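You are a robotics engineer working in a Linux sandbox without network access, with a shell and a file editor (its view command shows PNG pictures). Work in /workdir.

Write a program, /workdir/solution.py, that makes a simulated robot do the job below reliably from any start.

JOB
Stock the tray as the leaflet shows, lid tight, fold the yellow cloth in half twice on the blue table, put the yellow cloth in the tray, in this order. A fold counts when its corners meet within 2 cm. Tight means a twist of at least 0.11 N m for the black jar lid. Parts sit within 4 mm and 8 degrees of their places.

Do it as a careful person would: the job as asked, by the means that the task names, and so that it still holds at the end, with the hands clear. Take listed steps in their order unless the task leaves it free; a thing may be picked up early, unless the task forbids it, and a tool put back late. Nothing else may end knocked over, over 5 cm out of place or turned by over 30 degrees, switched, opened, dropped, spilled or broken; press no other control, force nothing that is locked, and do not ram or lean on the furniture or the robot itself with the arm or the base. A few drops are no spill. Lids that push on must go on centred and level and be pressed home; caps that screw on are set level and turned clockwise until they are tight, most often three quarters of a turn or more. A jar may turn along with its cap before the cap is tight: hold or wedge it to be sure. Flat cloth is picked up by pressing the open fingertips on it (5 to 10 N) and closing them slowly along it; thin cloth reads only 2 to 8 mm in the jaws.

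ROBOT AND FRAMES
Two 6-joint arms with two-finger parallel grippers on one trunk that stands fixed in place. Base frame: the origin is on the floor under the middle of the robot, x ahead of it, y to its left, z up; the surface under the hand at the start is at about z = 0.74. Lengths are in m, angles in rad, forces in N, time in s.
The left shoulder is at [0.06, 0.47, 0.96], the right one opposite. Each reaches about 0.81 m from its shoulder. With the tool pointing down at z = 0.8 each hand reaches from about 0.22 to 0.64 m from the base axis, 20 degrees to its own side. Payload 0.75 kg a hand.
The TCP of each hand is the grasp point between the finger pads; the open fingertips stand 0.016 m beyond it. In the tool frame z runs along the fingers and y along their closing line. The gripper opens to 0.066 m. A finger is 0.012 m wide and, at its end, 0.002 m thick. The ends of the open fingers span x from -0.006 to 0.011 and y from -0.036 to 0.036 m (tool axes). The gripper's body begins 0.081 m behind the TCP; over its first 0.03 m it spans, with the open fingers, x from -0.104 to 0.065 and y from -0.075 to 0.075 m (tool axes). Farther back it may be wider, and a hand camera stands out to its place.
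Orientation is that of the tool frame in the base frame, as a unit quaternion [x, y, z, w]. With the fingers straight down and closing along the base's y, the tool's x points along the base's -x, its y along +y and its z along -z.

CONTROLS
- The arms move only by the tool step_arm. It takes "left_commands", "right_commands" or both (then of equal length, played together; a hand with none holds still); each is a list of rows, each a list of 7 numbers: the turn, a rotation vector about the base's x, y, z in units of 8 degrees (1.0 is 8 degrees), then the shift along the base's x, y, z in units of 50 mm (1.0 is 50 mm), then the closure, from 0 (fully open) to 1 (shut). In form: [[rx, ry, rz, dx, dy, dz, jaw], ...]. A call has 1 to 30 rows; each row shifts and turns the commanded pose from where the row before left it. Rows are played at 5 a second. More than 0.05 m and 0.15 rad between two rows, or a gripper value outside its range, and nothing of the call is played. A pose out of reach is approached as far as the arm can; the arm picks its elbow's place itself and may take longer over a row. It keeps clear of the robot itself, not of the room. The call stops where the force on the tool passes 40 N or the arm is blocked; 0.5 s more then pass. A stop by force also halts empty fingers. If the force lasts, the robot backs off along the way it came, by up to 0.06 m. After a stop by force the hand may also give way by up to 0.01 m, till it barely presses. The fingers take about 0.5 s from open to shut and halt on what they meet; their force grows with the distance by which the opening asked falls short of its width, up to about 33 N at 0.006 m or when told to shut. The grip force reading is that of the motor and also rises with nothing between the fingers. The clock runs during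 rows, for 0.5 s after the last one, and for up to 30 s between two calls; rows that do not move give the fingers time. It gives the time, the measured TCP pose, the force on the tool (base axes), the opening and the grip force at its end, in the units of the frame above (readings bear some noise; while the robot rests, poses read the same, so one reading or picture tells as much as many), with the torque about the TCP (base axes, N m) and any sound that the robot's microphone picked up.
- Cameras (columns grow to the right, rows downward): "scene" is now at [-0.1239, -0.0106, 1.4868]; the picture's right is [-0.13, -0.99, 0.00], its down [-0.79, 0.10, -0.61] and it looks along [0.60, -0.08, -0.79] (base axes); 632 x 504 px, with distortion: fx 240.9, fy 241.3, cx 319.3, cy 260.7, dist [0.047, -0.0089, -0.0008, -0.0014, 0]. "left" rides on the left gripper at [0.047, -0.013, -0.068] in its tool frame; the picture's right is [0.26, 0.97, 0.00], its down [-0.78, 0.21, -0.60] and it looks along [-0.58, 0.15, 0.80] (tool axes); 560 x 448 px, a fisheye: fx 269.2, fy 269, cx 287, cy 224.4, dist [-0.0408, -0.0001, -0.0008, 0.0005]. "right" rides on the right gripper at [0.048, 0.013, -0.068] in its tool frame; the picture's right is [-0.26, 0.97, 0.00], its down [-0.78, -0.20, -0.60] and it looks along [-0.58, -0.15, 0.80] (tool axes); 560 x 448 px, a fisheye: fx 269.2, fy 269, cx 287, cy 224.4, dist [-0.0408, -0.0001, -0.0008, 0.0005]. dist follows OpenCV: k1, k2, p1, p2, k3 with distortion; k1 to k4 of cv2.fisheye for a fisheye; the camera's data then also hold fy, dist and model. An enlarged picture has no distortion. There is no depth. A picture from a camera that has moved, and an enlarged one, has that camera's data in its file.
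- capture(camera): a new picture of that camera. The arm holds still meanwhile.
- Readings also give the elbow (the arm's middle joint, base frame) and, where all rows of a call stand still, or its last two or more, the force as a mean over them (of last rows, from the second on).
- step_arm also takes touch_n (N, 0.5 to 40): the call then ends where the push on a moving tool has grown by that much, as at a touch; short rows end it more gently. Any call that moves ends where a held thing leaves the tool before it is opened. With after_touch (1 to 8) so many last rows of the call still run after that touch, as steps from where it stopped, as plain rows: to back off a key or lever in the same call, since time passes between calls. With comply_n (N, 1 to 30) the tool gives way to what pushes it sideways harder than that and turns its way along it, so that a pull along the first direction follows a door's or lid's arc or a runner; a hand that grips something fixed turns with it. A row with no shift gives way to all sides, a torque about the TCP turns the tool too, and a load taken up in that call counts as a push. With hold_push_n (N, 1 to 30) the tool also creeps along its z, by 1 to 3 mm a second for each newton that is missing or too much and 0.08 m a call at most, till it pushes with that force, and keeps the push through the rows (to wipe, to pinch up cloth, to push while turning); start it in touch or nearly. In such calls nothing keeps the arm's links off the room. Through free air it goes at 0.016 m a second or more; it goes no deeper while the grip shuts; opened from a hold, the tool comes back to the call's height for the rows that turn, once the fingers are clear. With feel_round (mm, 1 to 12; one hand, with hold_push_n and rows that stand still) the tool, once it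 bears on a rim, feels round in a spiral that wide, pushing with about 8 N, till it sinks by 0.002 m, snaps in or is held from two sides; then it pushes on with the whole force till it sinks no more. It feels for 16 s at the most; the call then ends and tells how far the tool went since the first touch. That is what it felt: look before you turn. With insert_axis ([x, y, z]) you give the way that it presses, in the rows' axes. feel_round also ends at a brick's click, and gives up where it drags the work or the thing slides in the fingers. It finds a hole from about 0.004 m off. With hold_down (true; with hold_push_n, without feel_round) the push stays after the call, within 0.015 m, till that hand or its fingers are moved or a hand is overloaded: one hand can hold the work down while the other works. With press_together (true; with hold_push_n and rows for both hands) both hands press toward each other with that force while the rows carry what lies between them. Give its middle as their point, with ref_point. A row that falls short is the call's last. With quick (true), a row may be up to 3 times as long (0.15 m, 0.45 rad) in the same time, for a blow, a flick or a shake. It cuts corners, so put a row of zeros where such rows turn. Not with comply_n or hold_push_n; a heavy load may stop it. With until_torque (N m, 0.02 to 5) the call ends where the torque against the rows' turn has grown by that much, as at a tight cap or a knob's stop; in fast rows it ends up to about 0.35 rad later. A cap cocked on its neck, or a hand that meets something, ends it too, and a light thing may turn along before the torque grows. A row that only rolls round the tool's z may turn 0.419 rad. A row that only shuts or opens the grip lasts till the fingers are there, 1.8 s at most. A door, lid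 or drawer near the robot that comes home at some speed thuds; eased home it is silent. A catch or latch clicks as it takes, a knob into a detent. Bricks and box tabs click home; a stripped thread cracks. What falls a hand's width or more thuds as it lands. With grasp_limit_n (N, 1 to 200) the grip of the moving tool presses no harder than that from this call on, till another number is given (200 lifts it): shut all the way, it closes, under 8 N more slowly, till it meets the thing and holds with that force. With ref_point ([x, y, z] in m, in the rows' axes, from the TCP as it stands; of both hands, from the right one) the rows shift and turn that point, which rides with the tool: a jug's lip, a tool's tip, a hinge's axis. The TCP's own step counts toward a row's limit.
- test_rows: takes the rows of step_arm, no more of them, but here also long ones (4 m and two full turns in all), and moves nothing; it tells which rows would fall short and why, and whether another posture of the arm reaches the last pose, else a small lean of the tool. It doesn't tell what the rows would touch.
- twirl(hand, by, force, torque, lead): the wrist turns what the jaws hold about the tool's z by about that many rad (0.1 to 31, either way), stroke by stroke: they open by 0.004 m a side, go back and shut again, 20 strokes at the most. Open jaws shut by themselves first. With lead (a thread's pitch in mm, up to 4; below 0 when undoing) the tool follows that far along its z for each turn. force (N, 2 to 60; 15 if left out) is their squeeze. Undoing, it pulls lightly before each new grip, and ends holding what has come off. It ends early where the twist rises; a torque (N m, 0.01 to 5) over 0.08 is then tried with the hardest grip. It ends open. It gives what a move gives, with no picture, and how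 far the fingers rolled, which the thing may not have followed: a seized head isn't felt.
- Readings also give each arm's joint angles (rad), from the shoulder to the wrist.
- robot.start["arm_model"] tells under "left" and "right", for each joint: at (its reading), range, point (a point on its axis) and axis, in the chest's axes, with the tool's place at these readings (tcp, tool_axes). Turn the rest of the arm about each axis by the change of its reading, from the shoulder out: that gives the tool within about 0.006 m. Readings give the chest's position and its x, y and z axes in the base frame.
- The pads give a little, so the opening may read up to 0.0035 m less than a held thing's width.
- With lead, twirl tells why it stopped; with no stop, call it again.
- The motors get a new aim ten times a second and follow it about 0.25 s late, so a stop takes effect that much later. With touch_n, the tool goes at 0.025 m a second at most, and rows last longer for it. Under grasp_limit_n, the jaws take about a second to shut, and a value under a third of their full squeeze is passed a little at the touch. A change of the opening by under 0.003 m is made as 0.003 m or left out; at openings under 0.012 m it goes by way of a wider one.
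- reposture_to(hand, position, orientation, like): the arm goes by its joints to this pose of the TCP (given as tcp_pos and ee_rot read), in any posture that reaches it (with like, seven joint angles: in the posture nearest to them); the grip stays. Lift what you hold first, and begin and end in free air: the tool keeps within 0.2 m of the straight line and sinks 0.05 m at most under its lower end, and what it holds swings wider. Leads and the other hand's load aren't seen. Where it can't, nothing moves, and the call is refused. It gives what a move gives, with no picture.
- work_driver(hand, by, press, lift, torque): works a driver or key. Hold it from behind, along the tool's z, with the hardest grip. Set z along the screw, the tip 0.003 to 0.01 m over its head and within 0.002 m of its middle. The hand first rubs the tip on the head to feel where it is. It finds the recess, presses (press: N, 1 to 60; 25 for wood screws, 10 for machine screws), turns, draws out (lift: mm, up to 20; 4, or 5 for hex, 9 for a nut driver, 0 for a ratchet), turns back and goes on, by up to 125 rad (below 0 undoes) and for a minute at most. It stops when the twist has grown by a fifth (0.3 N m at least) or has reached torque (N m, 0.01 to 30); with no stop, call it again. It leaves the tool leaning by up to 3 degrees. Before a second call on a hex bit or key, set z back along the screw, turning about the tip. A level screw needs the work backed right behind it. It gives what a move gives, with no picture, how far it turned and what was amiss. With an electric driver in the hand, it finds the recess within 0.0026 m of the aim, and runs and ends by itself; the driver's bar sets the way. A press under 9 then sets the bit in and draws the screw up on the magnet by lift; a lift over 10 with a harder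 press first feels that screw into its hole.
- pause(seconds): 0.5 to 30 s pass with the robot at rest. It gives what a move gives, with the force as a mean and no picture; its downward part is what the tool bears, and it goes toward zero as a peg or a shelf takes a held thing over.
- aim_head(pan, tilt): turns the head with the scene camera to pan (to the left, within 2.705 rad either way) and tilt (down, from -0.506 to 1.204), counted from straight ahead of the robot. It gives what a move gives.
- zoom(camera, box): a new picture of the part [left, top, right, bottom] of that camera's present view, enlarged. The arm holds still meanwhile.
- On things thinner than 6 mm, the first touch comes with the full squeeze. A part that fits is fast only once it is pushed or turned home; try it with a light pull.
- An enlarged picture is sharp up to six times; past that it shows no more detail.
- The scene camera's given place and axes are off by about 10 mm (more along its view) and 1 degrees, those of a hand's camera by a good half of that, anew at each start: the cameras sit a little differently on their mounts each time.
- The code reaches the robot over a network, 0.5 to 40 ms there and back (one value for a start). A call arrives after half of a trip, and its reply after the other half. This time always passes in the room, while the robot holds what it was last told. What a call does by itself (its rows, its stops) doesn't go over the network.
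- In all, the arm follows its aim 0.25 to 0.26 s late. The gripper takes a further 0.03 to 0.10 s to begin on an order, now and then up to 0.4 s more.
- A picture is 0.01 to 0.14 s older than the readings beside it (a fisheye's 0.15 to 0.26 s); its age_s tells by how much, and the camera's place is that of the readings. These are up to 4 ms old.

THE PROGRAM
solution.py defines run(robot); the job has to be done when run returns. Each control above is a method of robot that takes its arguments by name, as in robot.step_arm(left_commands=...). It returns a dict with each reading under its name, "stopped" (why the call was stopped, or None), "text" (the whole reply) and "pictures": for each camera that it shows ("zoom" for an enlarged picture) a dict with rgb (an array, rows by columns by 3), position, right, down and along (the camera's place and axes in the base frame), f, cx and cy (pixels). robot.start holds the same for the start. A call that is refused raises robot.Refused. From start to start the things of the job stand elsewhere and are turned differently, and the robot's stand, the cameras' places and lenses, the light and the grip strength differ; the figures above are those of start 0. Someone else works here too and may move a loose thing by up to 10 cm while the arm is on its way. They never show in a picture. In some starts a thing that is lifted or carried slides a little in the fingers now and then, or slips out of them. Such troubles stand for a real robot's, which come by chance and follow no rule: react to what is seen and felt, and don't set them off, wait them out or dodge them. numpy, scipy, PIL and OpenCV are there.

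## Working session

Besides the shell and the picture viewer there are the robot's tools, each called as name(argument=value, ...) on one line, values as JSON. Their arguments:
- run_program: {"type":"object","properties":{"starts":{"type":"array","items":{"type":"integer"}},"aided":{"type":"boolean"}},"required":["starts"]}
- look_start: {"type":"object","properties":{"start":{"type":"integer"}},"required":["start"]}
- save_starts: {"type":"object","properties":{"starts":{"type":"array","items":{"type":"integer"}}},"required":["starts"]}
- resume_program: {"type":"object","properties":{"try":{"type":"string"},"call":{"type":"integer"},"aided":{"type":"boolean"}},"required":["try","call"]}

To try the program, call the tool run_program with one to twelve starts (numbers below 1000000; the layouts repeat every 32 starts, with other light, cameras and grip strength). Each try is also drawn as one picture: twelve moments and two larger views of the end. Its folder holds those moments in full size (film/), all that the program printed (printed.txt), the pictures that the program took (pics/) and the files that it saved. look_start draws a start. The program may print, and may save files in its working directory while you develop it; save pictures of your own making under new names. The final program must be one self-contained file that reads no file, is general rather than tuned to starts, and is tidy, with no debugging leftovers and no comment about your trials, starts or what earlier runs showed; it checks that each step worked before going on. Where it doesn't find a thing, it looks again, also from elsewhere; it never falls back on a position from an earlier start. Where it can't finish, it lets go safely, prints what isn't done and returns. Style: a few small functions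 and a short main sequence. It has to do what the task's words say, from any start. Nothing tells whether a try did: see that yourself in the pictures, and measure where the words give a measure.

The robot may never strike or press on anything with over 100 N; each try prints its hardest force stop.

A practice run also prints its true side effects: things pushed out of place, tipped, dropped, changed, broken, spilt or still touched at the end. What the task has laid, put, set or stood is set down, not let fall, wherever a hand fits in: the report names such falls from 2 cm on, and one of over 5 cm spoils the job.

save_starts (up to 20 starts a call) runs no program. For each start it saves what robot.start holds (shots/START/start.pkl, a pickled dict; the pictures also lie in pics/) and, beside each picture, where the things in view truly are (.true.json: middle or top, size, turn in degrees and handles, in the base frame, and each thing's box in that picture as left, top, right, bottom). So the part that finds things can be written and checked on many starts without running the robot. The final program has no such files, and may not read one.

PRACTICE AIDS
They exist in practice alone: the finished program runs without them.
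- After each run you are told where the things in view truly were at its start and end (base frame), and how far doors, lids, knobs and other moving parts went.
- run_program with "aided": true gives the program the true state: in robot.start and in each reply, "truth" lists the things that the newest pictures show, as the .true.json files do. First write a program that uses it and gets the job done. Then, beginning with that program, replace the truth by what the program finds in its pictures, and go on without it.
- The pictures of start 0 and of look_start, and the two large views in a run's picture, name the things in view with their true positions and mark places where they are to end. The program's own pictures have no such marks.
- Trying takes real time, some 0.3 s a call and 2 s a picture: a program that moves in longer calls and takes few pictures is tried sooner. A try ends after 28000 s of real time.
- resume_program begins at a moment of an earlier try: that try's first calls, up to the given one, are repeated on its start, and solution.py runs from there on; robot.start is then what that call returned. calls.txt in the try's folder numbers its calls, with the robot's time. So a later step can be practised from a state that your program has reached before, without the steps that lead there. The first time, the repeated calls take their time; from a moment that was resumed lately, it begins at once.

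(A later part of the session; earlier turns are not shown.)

View /workdir/runs/005_start1/film.png

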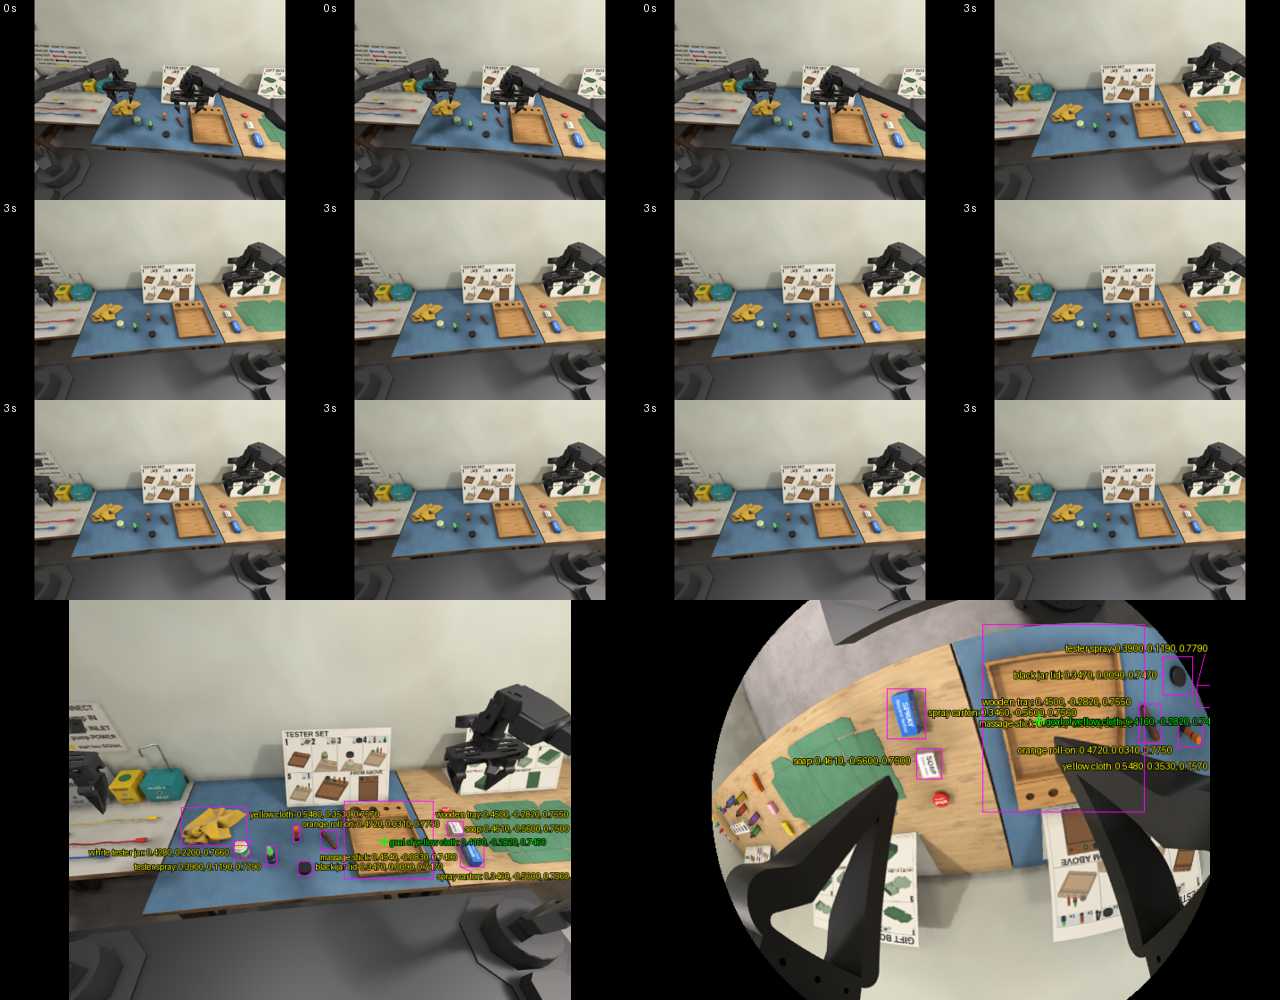

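View /workdir/runs/005_start1/pics/004_zoom.png

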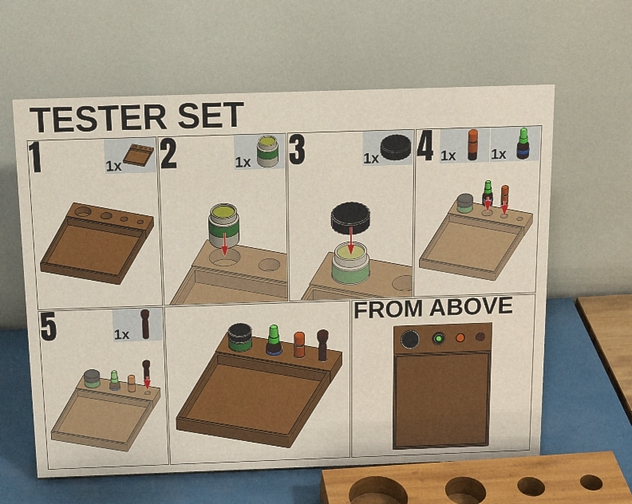

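```bash
cd /workdir; cat > mont.py <<'E'
import sys,cv2,numpy as np
def mont(files,out,cols=2,scale=1.0,label=True):
    ims=[cv2.imread(f) if isinstance(f,str) else f for f in files]
    if scale!=1: ims=[cv2.resize(i,None,fx=scale,fy=scale,interpolation=cv2.INTER_AREA if scale<1 else cv2.INTER_CUBIC) for i in ims]
    h=max(i.shape[0] for i in ims);w=max(i.shape[1] for i in ims)
    rows=(len(ims)+cols-1)//cols
    M=np.zeros((rows*h,cols*w,3),np.uint8)
    for k,i in enumerate(ims):
        if i.ndim==2: i=cv2.cvtColor(i,cv2.COLOR_GRAY2BGR)
        i=i.copy()
        if label and isinstance(files[k],str): cv2.putText(i,'/'.join(files[k].split('/')[-3::2])[:-4],(4,12),0,0.4,(0,0,255),1)
        M[k//cols*h:k//cols*h+i.shape[0],k%cols*w:k%cols*w+i.shape[1]]=i
    cv2.imwrite(out,M)
if __name__=='__main__':
    mont(sys.argv[4:],sys.argv[1],int(sys.argv[2]),float(sys.argv[3]))
E
python3 mont.py /tmp/m.png 2 1 runs/005_start1/pics/00[5-8]_zoom.png
```

```text
(no output)
```

View /tmp/m.png

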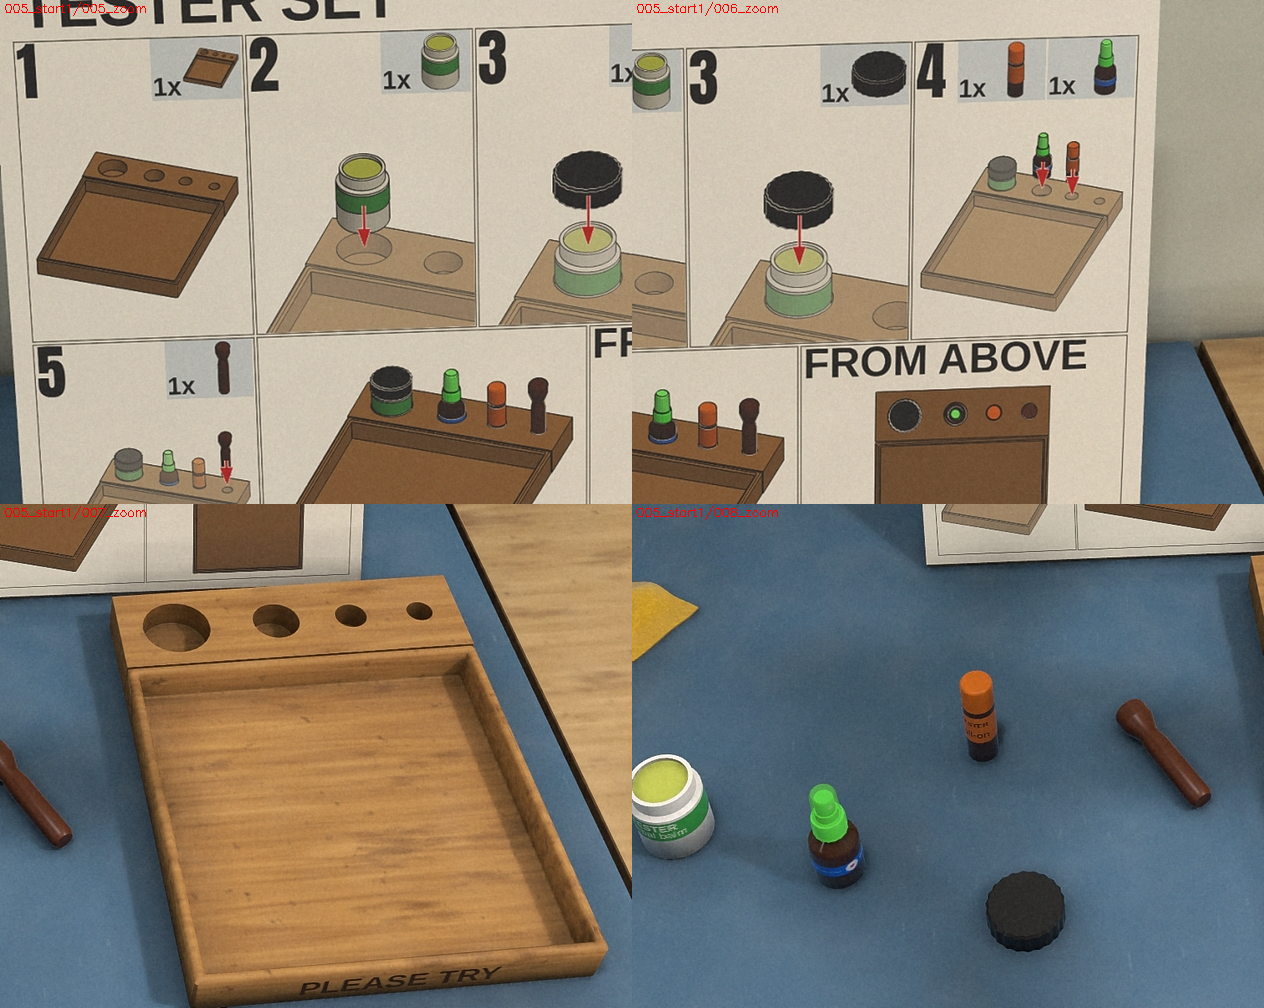

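```bash
cd /workdir; python3 - <<'E'
import pickle,cv2,numpy as np
from mont import mont
ims=[]
for s in range(32):
    d=pickle.load(open(f'shots/{s}/start.pkl','rb'))
    c=d['pictures']['scene']
    p=np.array([0.55,0.03,0.76])-c['position']
    u=c['cx']+c['f']*(p@c['right'])/(p@c['along']);v=c['cy']+c['f']*(p@c['down'])/(p@c['along'])
    w=int(c['f']*0.55);h=int(c['f']*0.33)
    im=cv2.getRectSubPix(c['rgb'][:,:,::-1].copy(),(2*w,2*h),(u,v))
    ims.append(cv2.resize(im,(320,192),interpolation=cv2.INTER_AREA))
mont(ims,'/tmp/m.png',4)
E
```

```text
(no output)
```

View /tmp/m.png

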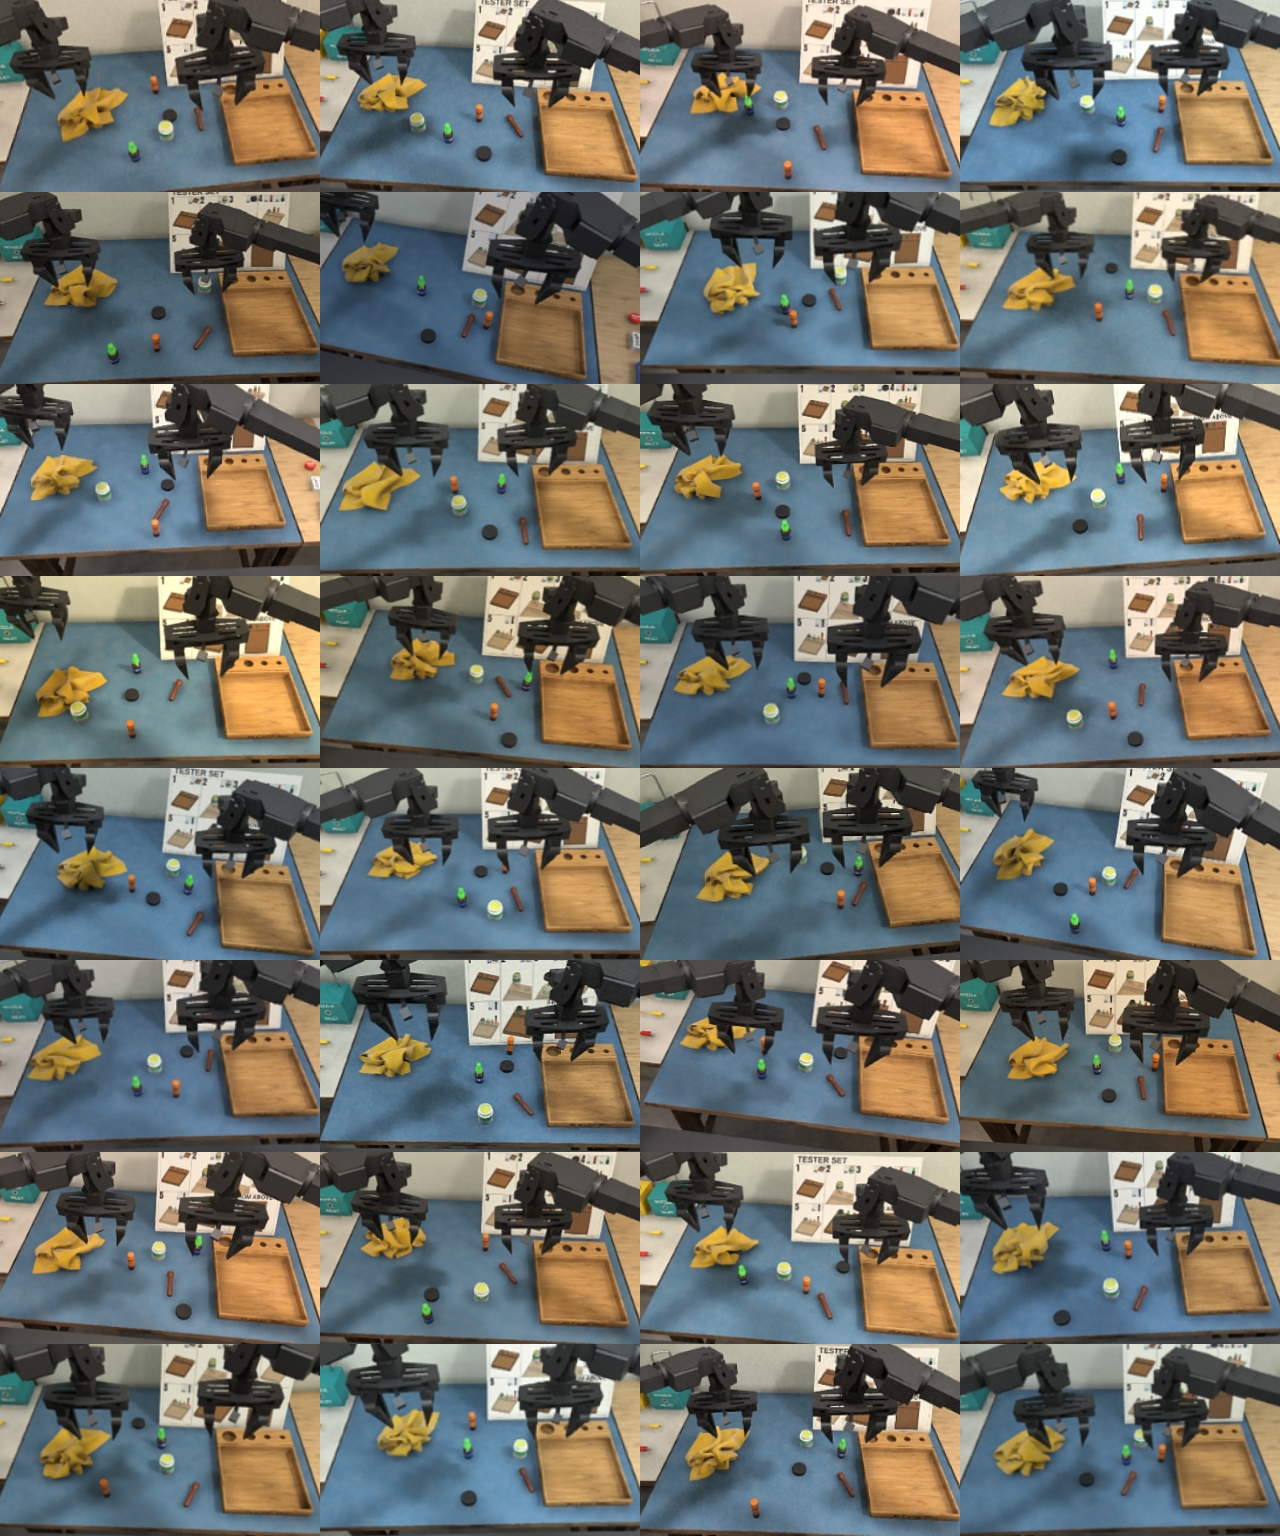

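```bash
mkdir -p /workdir/dev && cd /workdir && cat > dev/lab.py <<'E'
"""development helpers (not part of the final program)"""
import numpy as np, pickle, time, json, glob, os, cv2
from scipy.spatial.transform import Rotation as Rot
np.set_printoptions(precision=4, suppress=True, linewidth=200)
class Rec:
    def __init__(s, robot):
        s._r=robot; s.Refused=robot.Refused; s.start=robot.start; s.n=0; s.t0=time.time()
        s.f=open('log.pkl','wb'); s.txt=open('log.txt','w'); s._dump('start',{},robot.start); s.last=robot.start
    def _dump(s,name,kw,r):
        q={k:v for k,v in r.items() if k!='pictures'}
        q['pictures']={k:{a:b for a,b in v.items() if a!='rgb'} for k,v in r.get('pictures',{}).items()}
        pickle.dump((s.n,name,kw,q),s.f); s.f.flush()
    def log(s,*a):
        print(f'[{s.n} t={s.last.get("time",0):.0f} w={time.time()-s.t0:.0f}]',*a,file=s.txt,flush=True)
    def __getattr__(s,name):
        fn=getattr(s._r,name)
        def call(**kw):
            r=fn(**kw); s.n+=1; s._dump(name,kw,r)
            if 'time' in r: s.last=r
            return r
        return call
def load(run):
    out=[]
    with open(f'{run}/log.pkl','rb') as f:
        while True:
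            try: out.append(pickle.load(f))
            except EOFError: return out
def pic(run,n,name=None):
    f=glob.glob(f'{run}/pics/{n:03d}_{name or "*"}.png')[0]
    c=json.load(open(f[:-4]+'.json'))
    c={k:(np.array(v) if isinstance(v,list) else v) for k,v in c.items()}
    c['rgb']=cv2.imread(f)[:,:,::-1].copy()
    return c
DOWN=Rot.from_quat([0,1,0,0])
def pose(r,h): return np.array(r[h+'_tcp_pos']),Rot.from_quat(r[h+'_ee_rot'])
def rows(p0,R0,p1,R1,jaw,step=0.04,ang=0.12):
    w=(R1*R0.inv()).as_rotvec(); d=np.array(p1)-p0
    n=max(1,int(np.ceil(max(np.linalg.norm(d)/step,np.linalg.norm(w)/ang))))
    return [[*(w/n/np.radians(8)),*(d/n/0.05),jaw]]*n
def tool(yaw=0,lean=0,az=0):
    """tool turned by yaw about vertical, its fingers leaning by lean towards azimuth az (degrees)"""
    a=np.radians(az)
    return Rot.from_rotvec(np.radians(lean)*np.array([np.sin(a),-np.cos(a),0]))*Rot.from_euler('z',yaw,degrees=True)*DOWN
class Arm:
    def __init__(s,rb,h):
        s.rb=rb;s.h=h;s.p,s.R=pose(rb.last,h);s.jaw=0
    def go(s,p=None,R=None,jaw=None,step=0.04,ang=0.12,extra=0,**kw):
        p=s.p if p is None else np.array(p,float);R=s.R if R is None else R
        if jaw is not None:s.jaw=jaw
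        rr=rows(s.p,s.R,p,R,s.jaw,step,ang)+[[0]*6+[s.jaw]]*extra
        for i in range(0,len(rr),30):
            r=s.rb.step_arm(**{s.h+'_commands':[list(map(float,x)) for x in rr[i:i+30]]},**kw)
        s.p,s.R=p,R
        s.rep(r)
        return r
    def rep(s,r):
        m,Q=pose(r,s.h)
        s.rb.log(s.h,'cmd',s.p,'err mm',np.round((m-s.p)*1000,1),'deg',np.round(np.degrees((Q*s.R.inv()).as_rotvec()),1),'F',r[s.h+'_ft_force'],'T',r[s.h+'_ft_torque'],'w',r[s.h+'_grip_width'],r[s.h+'_grip_force'],r['stopped'] or '')
    def sync(s): s.p,s.R=pose(s.rb.last,s.h)
E
cat > solution.py <<'E'
import sys; sys.path.insert(0,'/workdir/dev')
from lab import *
def run(robot):
    rb=Rec(robot); L=Arm(rb,'left'); A=Arm(rb,'right')
    L.go([0.28,0.41,1.1],DOWN)
    A.go([0.42,-0.28,0.95],DOWN)
    rb.aim_head(pan=-0.2,tilt=0.85)
    for i in range(3): A.go()
    for i in range(6): A.go(A.p+[0.001,0,0])
    for i in range(6): A.go(A.p+[0,0.001,0])
    for i in range(6): A.go(A.p+[0,0,-0.001])
    for i in range(6): A.go(A.p+[0,0,0.001])
    for p,R in [([0.42,-0.28,0.95],DOWN),([0.50,-0.28,0.90],DOWN),([0.55,-0.21,0.87],DOWN),([0.57,-0.21,0.82],DOWN),([0.57,-0.21,0.84],DOWN),([0.57,-0.21,0.82],tool(30)),([0.57,-0.21,0.82],tool(-30)),([0.57,-0.21,0.82],tool(0,15,25)),([0.57,-0.35,0.82],DOWN),([0.57,-0.35,0.84],tool(0,45,0)),([0.45,-0.28,0.84],DOWN),([0.35,-0.28,0.84],DOWN),([0.35,-0.18,0.84],DOWN),([0.35,-0.18,0.84],tool(60)),([0.4,-0.28,0.88],tool(0))]:
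        A.go(p,R,extra=2); rb.capture(camera='right')
    A.go(jaw=0.5);rb.capture(camera='right')
    A.go(jaw=1);rb.capture(camera='right')
    r=rb.test_rows(right_commands=[[0,0,0,4.4,2.4,-2,0]]);rb.log(r)
E
```

```text
(no output)
```

run_program(starts=[1], aided=true)

```text
start 1: the program ran to its end; ended at 56 s after 65 calls; force stops 0; side effects: none; picture: runs/006_start1/film.png
truly, at the start (base frame, m): white tester jar middle [0.428, 0.22, 0.766], turned 163.0 degrees; tester spray middle [0.39, 0.119, 0.779], turned -48.0 degrees; orange roll-on middle [0.472, 0.031, 0.775], turned -25.0 degrees; massage stick middle [0.454, -0.083, 0.749], turned -62.0 degrees; black jar lid middle [0.347, 0.009, 0.747], turned 91.0 degrees; yellow cloth middle [0.548, 0.353, 0.757], its own corners [[0.504, 0.285, 0.741], [0.478, 0.408, 0.769], [0.589, 0.332, 0.768], [0.615, 0.229, 0.742]], 28% lying open; blue table top [0.546, 0.018, 0.74], turned 90.0 degrees; tray top [0.416, -0.282, 0.746], turned -90.0 degrees; wooden tray middle [0.45, -0.282, 0.755], turned -90.0 degrees
truly, at the end (base frame, m): white tester jar middle [0.428, 0.22, 0.766], turned 163.0 degrees; tester spray middle [0.39, 0.119, 0.779], turned -48.0 degrees; orange roll-on middle [0.472, 0.031, 0.775], turned -25.0 degrees; massage stick middle [0.454, -0.083, 0.749], turned -62.0 degrees; black jar lid middle [0.347, 0.009, 0.747], turned 91.0 degrees; yellow cloth middle [0.548, 0.353, 0.757], its own corners [[0.504, 0.285, 0.741], [0.478, 0.408, 0.769], [0.589, 0.332, 0.768], [0.615, 0.229, 0.742]], 28% lying open; blue table top [0.546, 0.018, 0.74], turned 90.0 degrees; tray top [0.416, -0.282, 0.746], turned -90.0 degrees; wooden tray middle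 [0.45, -0.282, 0.755], turned -90.0 degrees; spray carton middle [0.346, -0.56, 0.756], turned -6.0 degrees; soap middle [0.461, -0.56, 0.75], turned -6.0 degrees; balm tin middle [0.551, -0.565, 0.749], turned -90.0 degrees; tray leaflet middle [0.729, -0.145, 0.873], turned -92.0 degrees; gift box inner wall middle [0.446, -0.673, 0.741], turned to -0.0 degrees (shut 90.0, open 0.0); gift box wall top middle [0.446, -0.7, 0.741], turned to -0.0 degrees (shut 90.0, open 0.0)
truly, parts that move: gift box inner wall turns from 90 (shut) to 0 (open) degrees: -0 at the start, -0 to -0 on the way, -0 at the end; gift box wall top turns from 90 (shut) to 0 (open) degrees: -0 at the start, -0 to -0 on the way, -0 at the end; gift box left front ear turns from 90 (shut) to 0 (open) degrees: -0 at the start, -0 to -0 on the way, -0 at the end
```

```bash
cd /workdir; cut -c1-700 runs/006_start1/log.txt | sed 's/right cmd//; s/ T \[[^]]*\]//' | cut -c1-400; python3 mont.py /tmp/m.png 4 0.6 $(ls runs/006_start1/pics/0*right.png | tail -16)
```

```text
[1 t=2 w=2] left cmd [0.28 0.41 1.1 ] err mm [ 2.4 -1.2  3.2] deg [-0.5 -0.3  0.1] F [3.9, -1.6, 3.2] w 0.0661 0.0 
[2 t=4 w=4]  [ 0.42 -0.28  0.95] err mm [-2.4 -0.8  6.4] deg [ 0.7 -0.1 -0.3] F [-0.3, 0.1, 3.9] w 0.0661 0.0 
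[4 t=5 w=6]  [ 0.42 -0.28  0.95] err mm [-2.6 -0.9  5.9] deg [ 0.7 -0.1 -0.3] F [0.8, -0.1, 2.8] w 0.0661 0.0 
[5 t=6 w=7]  [ 0.42 -0.28  0.95] err mm [-2.7 -0.8  5.9] deg [ 0.7 -0.1 -0.3] F [-0.6, 0.1, 2.9] w 0.0661 0.1 
[6 t=7 w=8]  [ 0.42 -0.28  0.95] err mm [-2.8 -0.8  5.8] deg [ 0.7  0.  -0.3] F [1.1, -0.6, 2.6] w 0.0661 0.0 
[7 t=8 w=9]  [ 0.421 -0.28   0.95 ] err mm [-3.5 -0.7  3.6] deg [ 0.6  0.2 -0.2] F [-4.3, -1.9, 1.7] w 0.0661 0.1 
[8 t=8 w=9]  [ 0.422 -0.28   0.95 ] err mm [-4.3 -0.8  2.4] deg [ 0.6  0.3 -0.1] F [-7.3, -3.4, -0.5] w 0.0661 0.1 
[9 t=9 w=10]  [ 0.423 -0.28   0.95 ] err mm [-4.5 -0.8  1.9] deg [ 0.6  0.3 -0.1] F [-7.0, -3.3, -1.4] w 0.0661 0.1 
[10 t=10 w=11]  [ 0.424 -0.28   0.95 ] err mm [-4.1 -0.7  2.2] deg [0.5 0.2 0. ] F [-7.9, -3.7, -0.6] w 0.0661 0.1 
[11 t=11 w=12]  [ 0.425 -0.28   0.95 ] err mm [-3.9 -0.3  1.7] deg [0.5 0.2 0. ] F [-8.1, -3.3, -1.4] w 0.0661 0.1 
[12 t=11 w=13]  [ 0.426 -0.28   0.95 ] err mm [-4.6 -0.8  1.8] deg [0.5 0.2 0. ] F [-7.9, -3.8, -2.2] w 0.0661 0.1 
[13 t=12 w=14]  [ 0.426 -0.279  0.95 ] err mm [-3.9 -1.4  2.2] deg [0.5 0.2 0. ] F [-8.7, -3.6, -2.0] w 0.0661 0.1 
[14 t=13 w=15]  [ 0.426 -0.278  0.95 ] err mm [-3.7 -2.4  1.5] deg [0.5 0.3 0. ] F [-7.1, -3.2, -1.5] w 0.0661 0.1 
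[15 t=14 w=16]  [ 0.426 -0.277  0.95 ] err mm [-3.1 -2.6  1.5] deg [0.5 0.2 0. ] F [-7.4, -4.2, -1.1] w 0.0661 0.1 
[16 t=14 w=16]  [ 0.426 -0.276  0.95 ] err mm [-3.1 -3.4  1.6] deg [0.5 0.2 0. ] F [-6.0, -3.4, -1.5] w 0.0661 0.0 
[17 t=15 w=17]  [ 0.426 -0.275  0.95 ] err mm [-2.9 -3.2  1.6] deg [0.5 0.2 0. ] F [-7.4, -2.9, -1.7] w 0.0661 0.1 
[18 t=16 w=18]  [ 0.426 -0.274  0.95 ] err mm [-3.1 -2.9  2.6] deg [0.6 0.2 0. ] F [-6.8, -4.3, -0.8] w 0.0661 0.1 
[19 t=16 w=19]  [ 0.426 -0.274  0.949] err mm [-3.5 -2.   3.5] deg [0.5 0.2 0. ] F [-6.0, -3.3, -1.6] w 0.0661 0.2 
[20 t=17 w=20]  [ 0.426 -0.274  0.948] err mm [-3.4 -1.9  4. ] deg [0.5 0.2 0. ] F [-4.3, -2.2, 1.3] w 0.0661 0.1 
[21 t=18 w=21]  [ 0.426 -0.274  0.947] err mm [-2.8 -1.6  4.4] deg [0.6 0.1 0. ] F [-1.5, -1.7, 2.2] w 0.0661 0.0 
[22 t=19 w=22]  [ 0.426 -0.274  0.946] err mm [-2.5 -1.5  4.9] deg [0.6 0.1 0. ] F [-2.8, -1.3, 1.7] w 0.0661 0.0 
[23 t=19 w=23]  [ 0.426 -0.274  0.945] err mm [-1.7 -1.   4.9] deg [0.6 0.  0. ] F [-2.0, -0.8, 2.6] w 0.0661 0.0 
[24 t=20 w=24]  [ 0.426 -0.274  0.944] err mm [-1.8 -1.   4.9] deg [0.7 0.  0. ] F [0.4, 0.3, 2.6] w 0.0661 0.1 
[25 t=21 w=25]  [ 0.426 -0.274  0.945] err mm [-1.9 -1.1  3.7] deg [0.6 0.  0. ] F [-3.2, -2.0, 0.3] w 0.0661 0.0 
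[26 t=22 w=27]  [ 0.426 -0.274  0.946] err mm [-2.  -1.1  2.7] deg [0.6 0.  0. ] F [-4.1, -3.3, -0.6] w 0.0661 0.0 
[27 t=22 w=28]  [ 0.426 -0.274  0.947] err mm [-2.4 -1.4  1.8] deg [0.6 0.2 0. ] F [-5.3, -1.8, -0.6] w 0.0661 0.1 
[28 t=23 w=28]  [ 0.426 -0.274  0.948] err mm [-2.9 -1.6  0.9] deg [0.5 0.3 0. ] F [-5.6, -2.0, -1.4] w 0.0661 0.1 
[29 t=24 w=29]  [ 0.426 -0.274  0.949] err mm [-3.  -1.7  0.3] deg [0.5 0.3 0. ] F [-5.9, -2.7, -1.7] w 0.0661 0.0 
[30 t=25 w=30]  [ 0.426 -0.274  0.95 ] err mm [-3.  -1.7 -0.4] deg [0.5 0.3 0. ] F [-5.8, -2.3, -1.8] w 0.0661 0.0 
[31 t=26 w=31]  [ 0.42 -0.28  0.95] err mm [-1.5  0.8 -4.6] deg [ 0.   1.1 -0.1] F [9.8, 4.8, -0.4] w 0.0661 0.1 
[33 t=27 w=34]  [ 0.5  -0.28  0.9 ] err mm [-4.2 -0.7  3.2] deg [ 0.6  0.2 -0.1] F [-8.9, -3.7, -0.4] w 0.0661 0.0 
[35 t=29 w=37]  [ 0.55 -0.21  0.87] err mm [-4.4 -1.5 -2.3] deg [0.5 0.3 0.2] F [-12.5, -6.4, -0.9] w 0.0661 0.0 
[37 t=30 w=40]  [ 0.57 -0.21  0.82] err mm [-5.8 -2.2 -0.6] deg [ 0.3  0.6 -0.1] F [-12.2, -5.9, 2.4] w 0.0661 0.1 
[39 t=31 w=43]  [ 0.57 -0.21  0.84] err mm [ -7.4  -3.  -13.2] deg [-0.1  1.5 -0.1] F [-2.7, -1.7, -3.2] w 0.0661 0.1 
[41 t=33 w=46]  [ 0.57 -0.21  0.82] err mm [-3.6 -1.3  0.7] deg [0.7 0.8 0. ] F [-6.7, -3.1, 2.8] w 0.0661 0.0 
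[43 t=36 w=51]  [ 0.57 -0.21  0.82] err mm [-4.6 -3.8 -9.4] deg [ 0.   0.6 -0. ] F [5.3, 2.4, -1.6] w 0.0661 0.1 
[45 t=38 w=54]  [ 0.57 -0.21  0.82] err mm [ -7.   -2.9 -15.2] deg [-0.4  1.5  0.3] F [12.8, 7.3, -4.7] w 0.0661 0.1 
[47 t=40 w=57]  [ 0.57 -0.35  0.82] err mm [-7.5 -3.7 -8.7] deg [ 0.7  1.5 -0.2] F [-3.9, -1.1, -2.6] w 0.0661 0.0 
[49 t=42 w=62]  [ 0.57 -0.35  0.84] err mm [-3.9 -3.  -8.5] deg [0.5 1.3 0.3] F [8.7, 3.2, -6.2] w 0.0661 0.1 
[51 t=45 w=66]  [ 0.45 -0.28  0.84] err mm [-4.1 -1.7  2.1] deg [ 0.7  0.1 -0.1] F [-7.7, -2.9, 0.5] w 0.0661 0.0 
[53 t=46 w=69]  [ 0.35 -0.28  0.84] err mm [-3.2 -2.  -2.4] deg [0.2 0.8 0.2] F [7.1, 4.5, -3.2] w 0.0661 0.1 
[55 t=48 w=73]  [ 0.35 -0.18  0.84] err mm [-3.3 -2.5  3.4] deg [0.6 0.  0.2] F [-4.9, -6.5, 0.3] w 0.0661 0.1 
[57 t=51 w=77]  [ 0.35 -0.18  0.84] err mm [-3.1 -3.4  3.3] deg [ 0.4  1.2 -0.1] F [-2.6, -1.9, 1.0] w 0.0661 0.0 
[59 t=54 w=82]  [ 0.4  -0.28  0.88] err mm [-2.3 -0.4 -4.1] deg [0.5 0.9 0. ] F [8.9, 4.2, -1.9] w 0.0661 0.1 
[61 t=55 w=85]  [ 0.4  -0.28  0.88] err mm [-2.3 -0.6 -4. ] deg [0.5 0.9 0.1] F [8.1, 4.3, -2.1] w 0.0331 0.0 
[63 t=56 w=87]  [ 0.4  -0.28  0.88] err mm [-2.3 -0.8 -3.9] deg [0.3 0.8 0.1] F [8.0, 4.5, -1.6] w 0.0 16.1 
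[65 t=56 w=89] {'stopped': None, 'text': 'right hand would fall short: row 1 (row 1: joint 2 at its end (1 is at the shoulder); short by 0.036 m and 0.0 rad; no clear posture reaches the last pose from here; it does with the tool turned by [0.367, -0.367, 0.0] rad about the base axes)', 'right hand would fall short': 'row 1 (row 1: joint 2 at its end (1 is at the shoulder); short by 0.036 m and 0.
```

View /tmp/m.png

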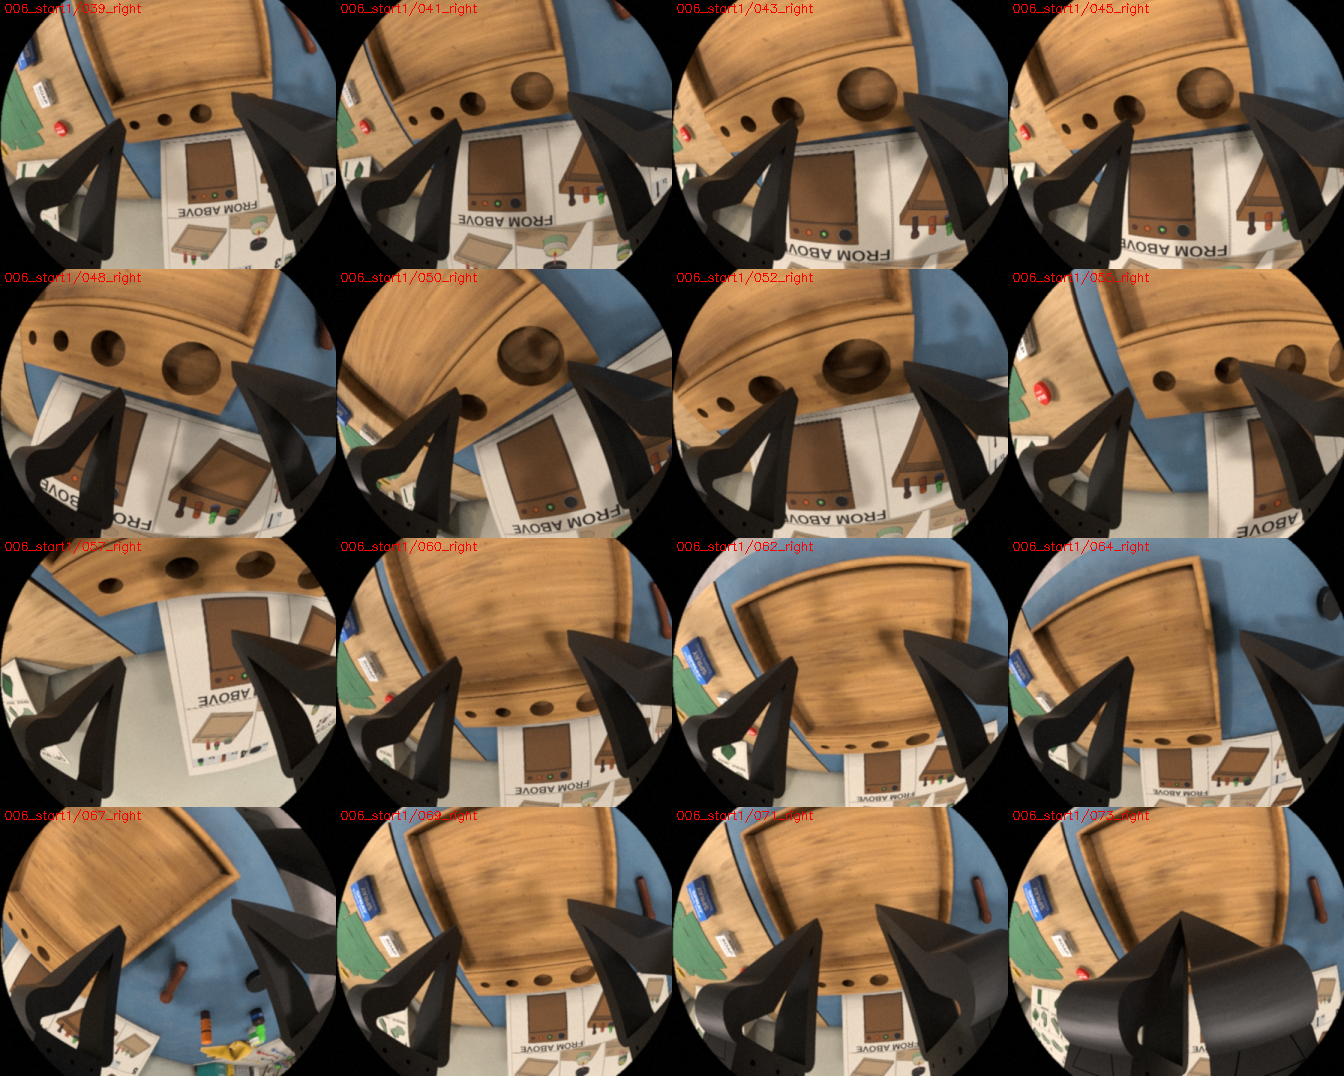

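```bash
cd /workdir && df -h . | tail -1 && cat >> dev/lab.py <<'E'

def cam_axes(c): return np.array([c['right'],c['down'],c['along']])
def project_cam(c,q):
    q=np.asarray(q,float); x,y,z=q[...,0],q[...,1],q[...,2]
    k=c.get('dist',None)
    if c.get('model')=='fisheye':
        r=np.hypot(x,y)+1e-12; t=np.arctan2(r,z); d=t*(1+k[0]*t**2+k[1]*t**4+k[2]*t**6+k[3]*t**8)/r; a,b=x*d,y*d
    else:
        a,b=x/z,y/z
        if k is not None:
            r2=a*a+b*b; s=1+k[0]*r2+k[1]*r2**2+k[4]*r2**3
            a,b=a*s+2*k[2]*a*b+k[3]*(r2+2*a*a),b*s+k[2]*(r2+2*b*b)+2*k[3]*a*b
    return np.stack([c['cx']+c['f']*a,c['cy']+c.get('fy',c['f'])*b],-1)
def project(c,P): return project_cam(c,(np.asarray(P,float)-c['position'])@cam_axes(c).T)
def rays(c,uv):
    uv=np.asarray(uv,float); a=(uv[...,0]-c['cx'])/c['f']; b=(uv[...,1]-c['cy'])/c.get('fy',c['f']); k=c.get('dist',None)
    if c.get('model')=='fisheye':
        d=np.hypot(a,b)+1e-12; t=d.copy()
        for _ in range(8): t=d/(1+k[0]*t**2+k[1]*t**4+k[2]*t**6+k[3]*t**8)
        q=np.stack([a/d*np.sin(t),b/d*np.sin(t),np.cos(t)],-1)
    else:
        if k is not None:
            p=cv2.undistortPoints(np.stack([a,b],-1).reshape(-1,1,2),np.eye(3),np.array(k,float)).reshape(a.shape+(2,)); a,b=p[...,0],p[...,1]
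        q=np.stack([a,b,np.ones_like(a)],-1)
    return q@cam_axes(c)
def onplane(c,uv,z):
    d=rays(c,uv); return c['position']+d*((z-c['position'][2])/d[...,2])[...,None]
def moved(c,x):
    c=dict(c); Q=Rot.from_rotvec(x[3:6]); c['position']=c['position']+x[:3]
    for k in('right','down','along'): c[k]=Q.apply(c[k])
    return c
def pics(run,name): 
    return [pic(run,int(os.path.basename(f)[:3]),name) for f in sorted(glob.glob(f'{run}/pics/*_{name}.png'))]
E
python3 - <<'E'
import sys; sys.path.insert(0,'dev')
from lab import *
from mont import mont
c=pic('runs/005_start1',7)
im=c['rgb'][:,:,::-1]
crops=[]
for (u,v) in [(112,93),(443,72),(193,477),(607,444),(128,163),(472,141),(200,495),(596,470)]:
    cr=cv2.resize(cv2.getRectSubPix(im.copy(),(40,40),(u-0.5,v-0.5)),None,fx=8,fy=8,interpolation=cv2.INTER_CUBIC)
    cv2.drawMarker(cr,(164,164),(0,0,255),cv2.MARKER_CROSS,10)
    crops.append(cr)
mont(crops,'/tmp/m.png',4)
E
```

```text
/dev/vda        252G  1.5G   80G   2% /
```

View /tmp/m.png

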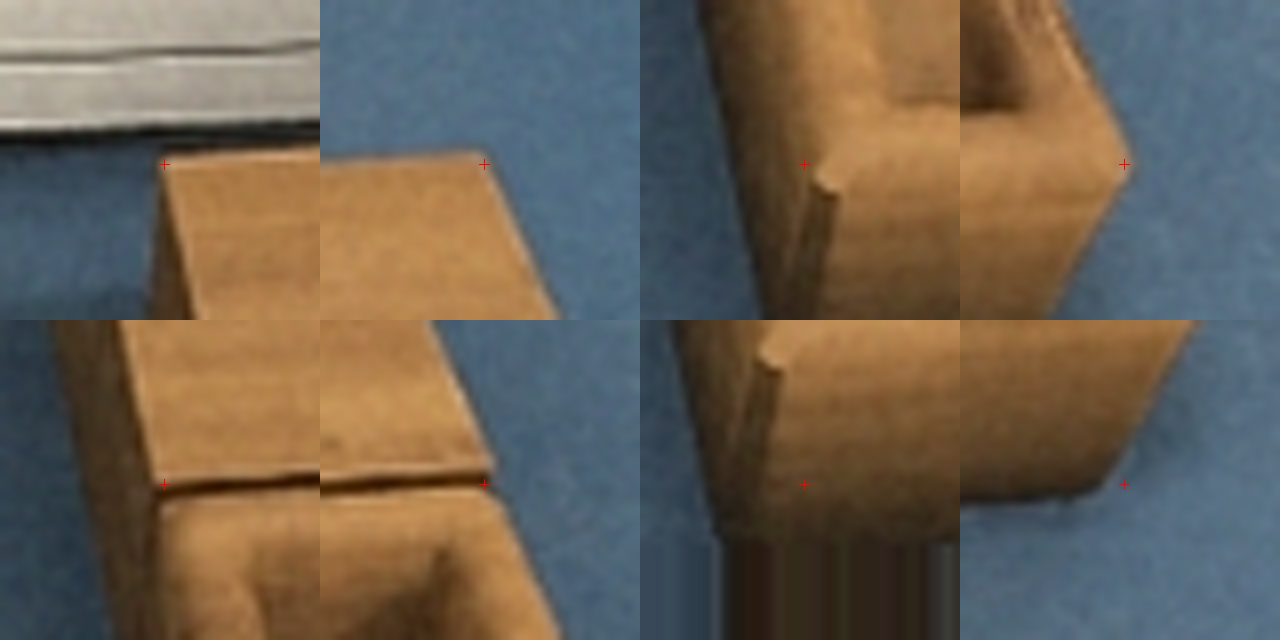

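```bash
cd /workdir && cat > dev/traygeo.py <<'E'
import sys; sys.path.insert(0,'dev'); sys.path.insert(0,'.')
from lab import *
from mont import mont
from scipy.optimize import least_squares
c=pic('runs/005_start1',7)
P=np.array([[0.604,-0.162,0.77],[0.604,-0.402,0.77],[0.296,-0.162,0.77],[0.296,-0.402,0.77]])
U=np.array([[111.7,92],[443,70.7],[193,478],[609,445]])
s=least_squares(lambda x:np.r_[(project(moved(c,x),P)-U).ravel(),x[:3]/0.01,x[3:]/0.017],np.zeros(6))
print(s.x,s.fun)
c=moved(c,s.x)
print(onplane(c,[[127,164],[473.5,139]],0.77))
g=cv2.GaussianBlur(c['rgb'][...,0].astype(np.float32),(0,0),0.8)
from scipy.ndimage import map_coordinates
for uv,r in [((177,123),.024),((276,117),.017),((350,111),.012),((419,107),.009)]:
    p=onplane(c,uv,0.77)
    for it in range(4):
        a=np.linspace(0,2*np.pi,60,endpoint=False); d=np.stack([np.cos(a),np.sin(a),0*a],-1)
        rr=r+np.linspace(-.003,.003,61)
        q=project(c,p+d[:,None]*rr[None,:,None]); v=map_coordinates(g,[q[...,1],q[...,0]],order=3)
        k=np.gradient(v,axis=1).argmax(1); e=p+d*rr[k][:,None]
        t=least_squares(lambda x:np.hypot(e[:,0]-x[0],e[:,1]-x[1])-x[2],[p[0],p[1],r],loss='soft_l1',f_scale=3e-4).x
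        p[:2]=t[:2];r=t[2]
    print(p-[0.45,-0.282,0],2*r)
E
python3 dev/traygeo.py
```

```text
[-0.002  -0.0014  0.0007 -0.0015 -0.0097  0.0084] [ 0.0082 -0.2637 -0.0087  0.1174  0.0928  0.2662 -0.0852 -0.1474 -0.1954 -0.1427  0.0722 -0.088  -0.5677  0.4913]
[[ 0.5346 -0.1621  0.77  ]
 [ 0.5364 -0.4022  0.77  ]]
[0.1196 0.0801 0.77  ] 0.04647602185111886
[0.1199 0.01   0.77  ] 0.032221174066859544
[ 0.1201 -0.0431  0.77  ] 0.021613544247930334
[ 0.1203 -0.0922  0.77  ] 0.017611958093173074
```

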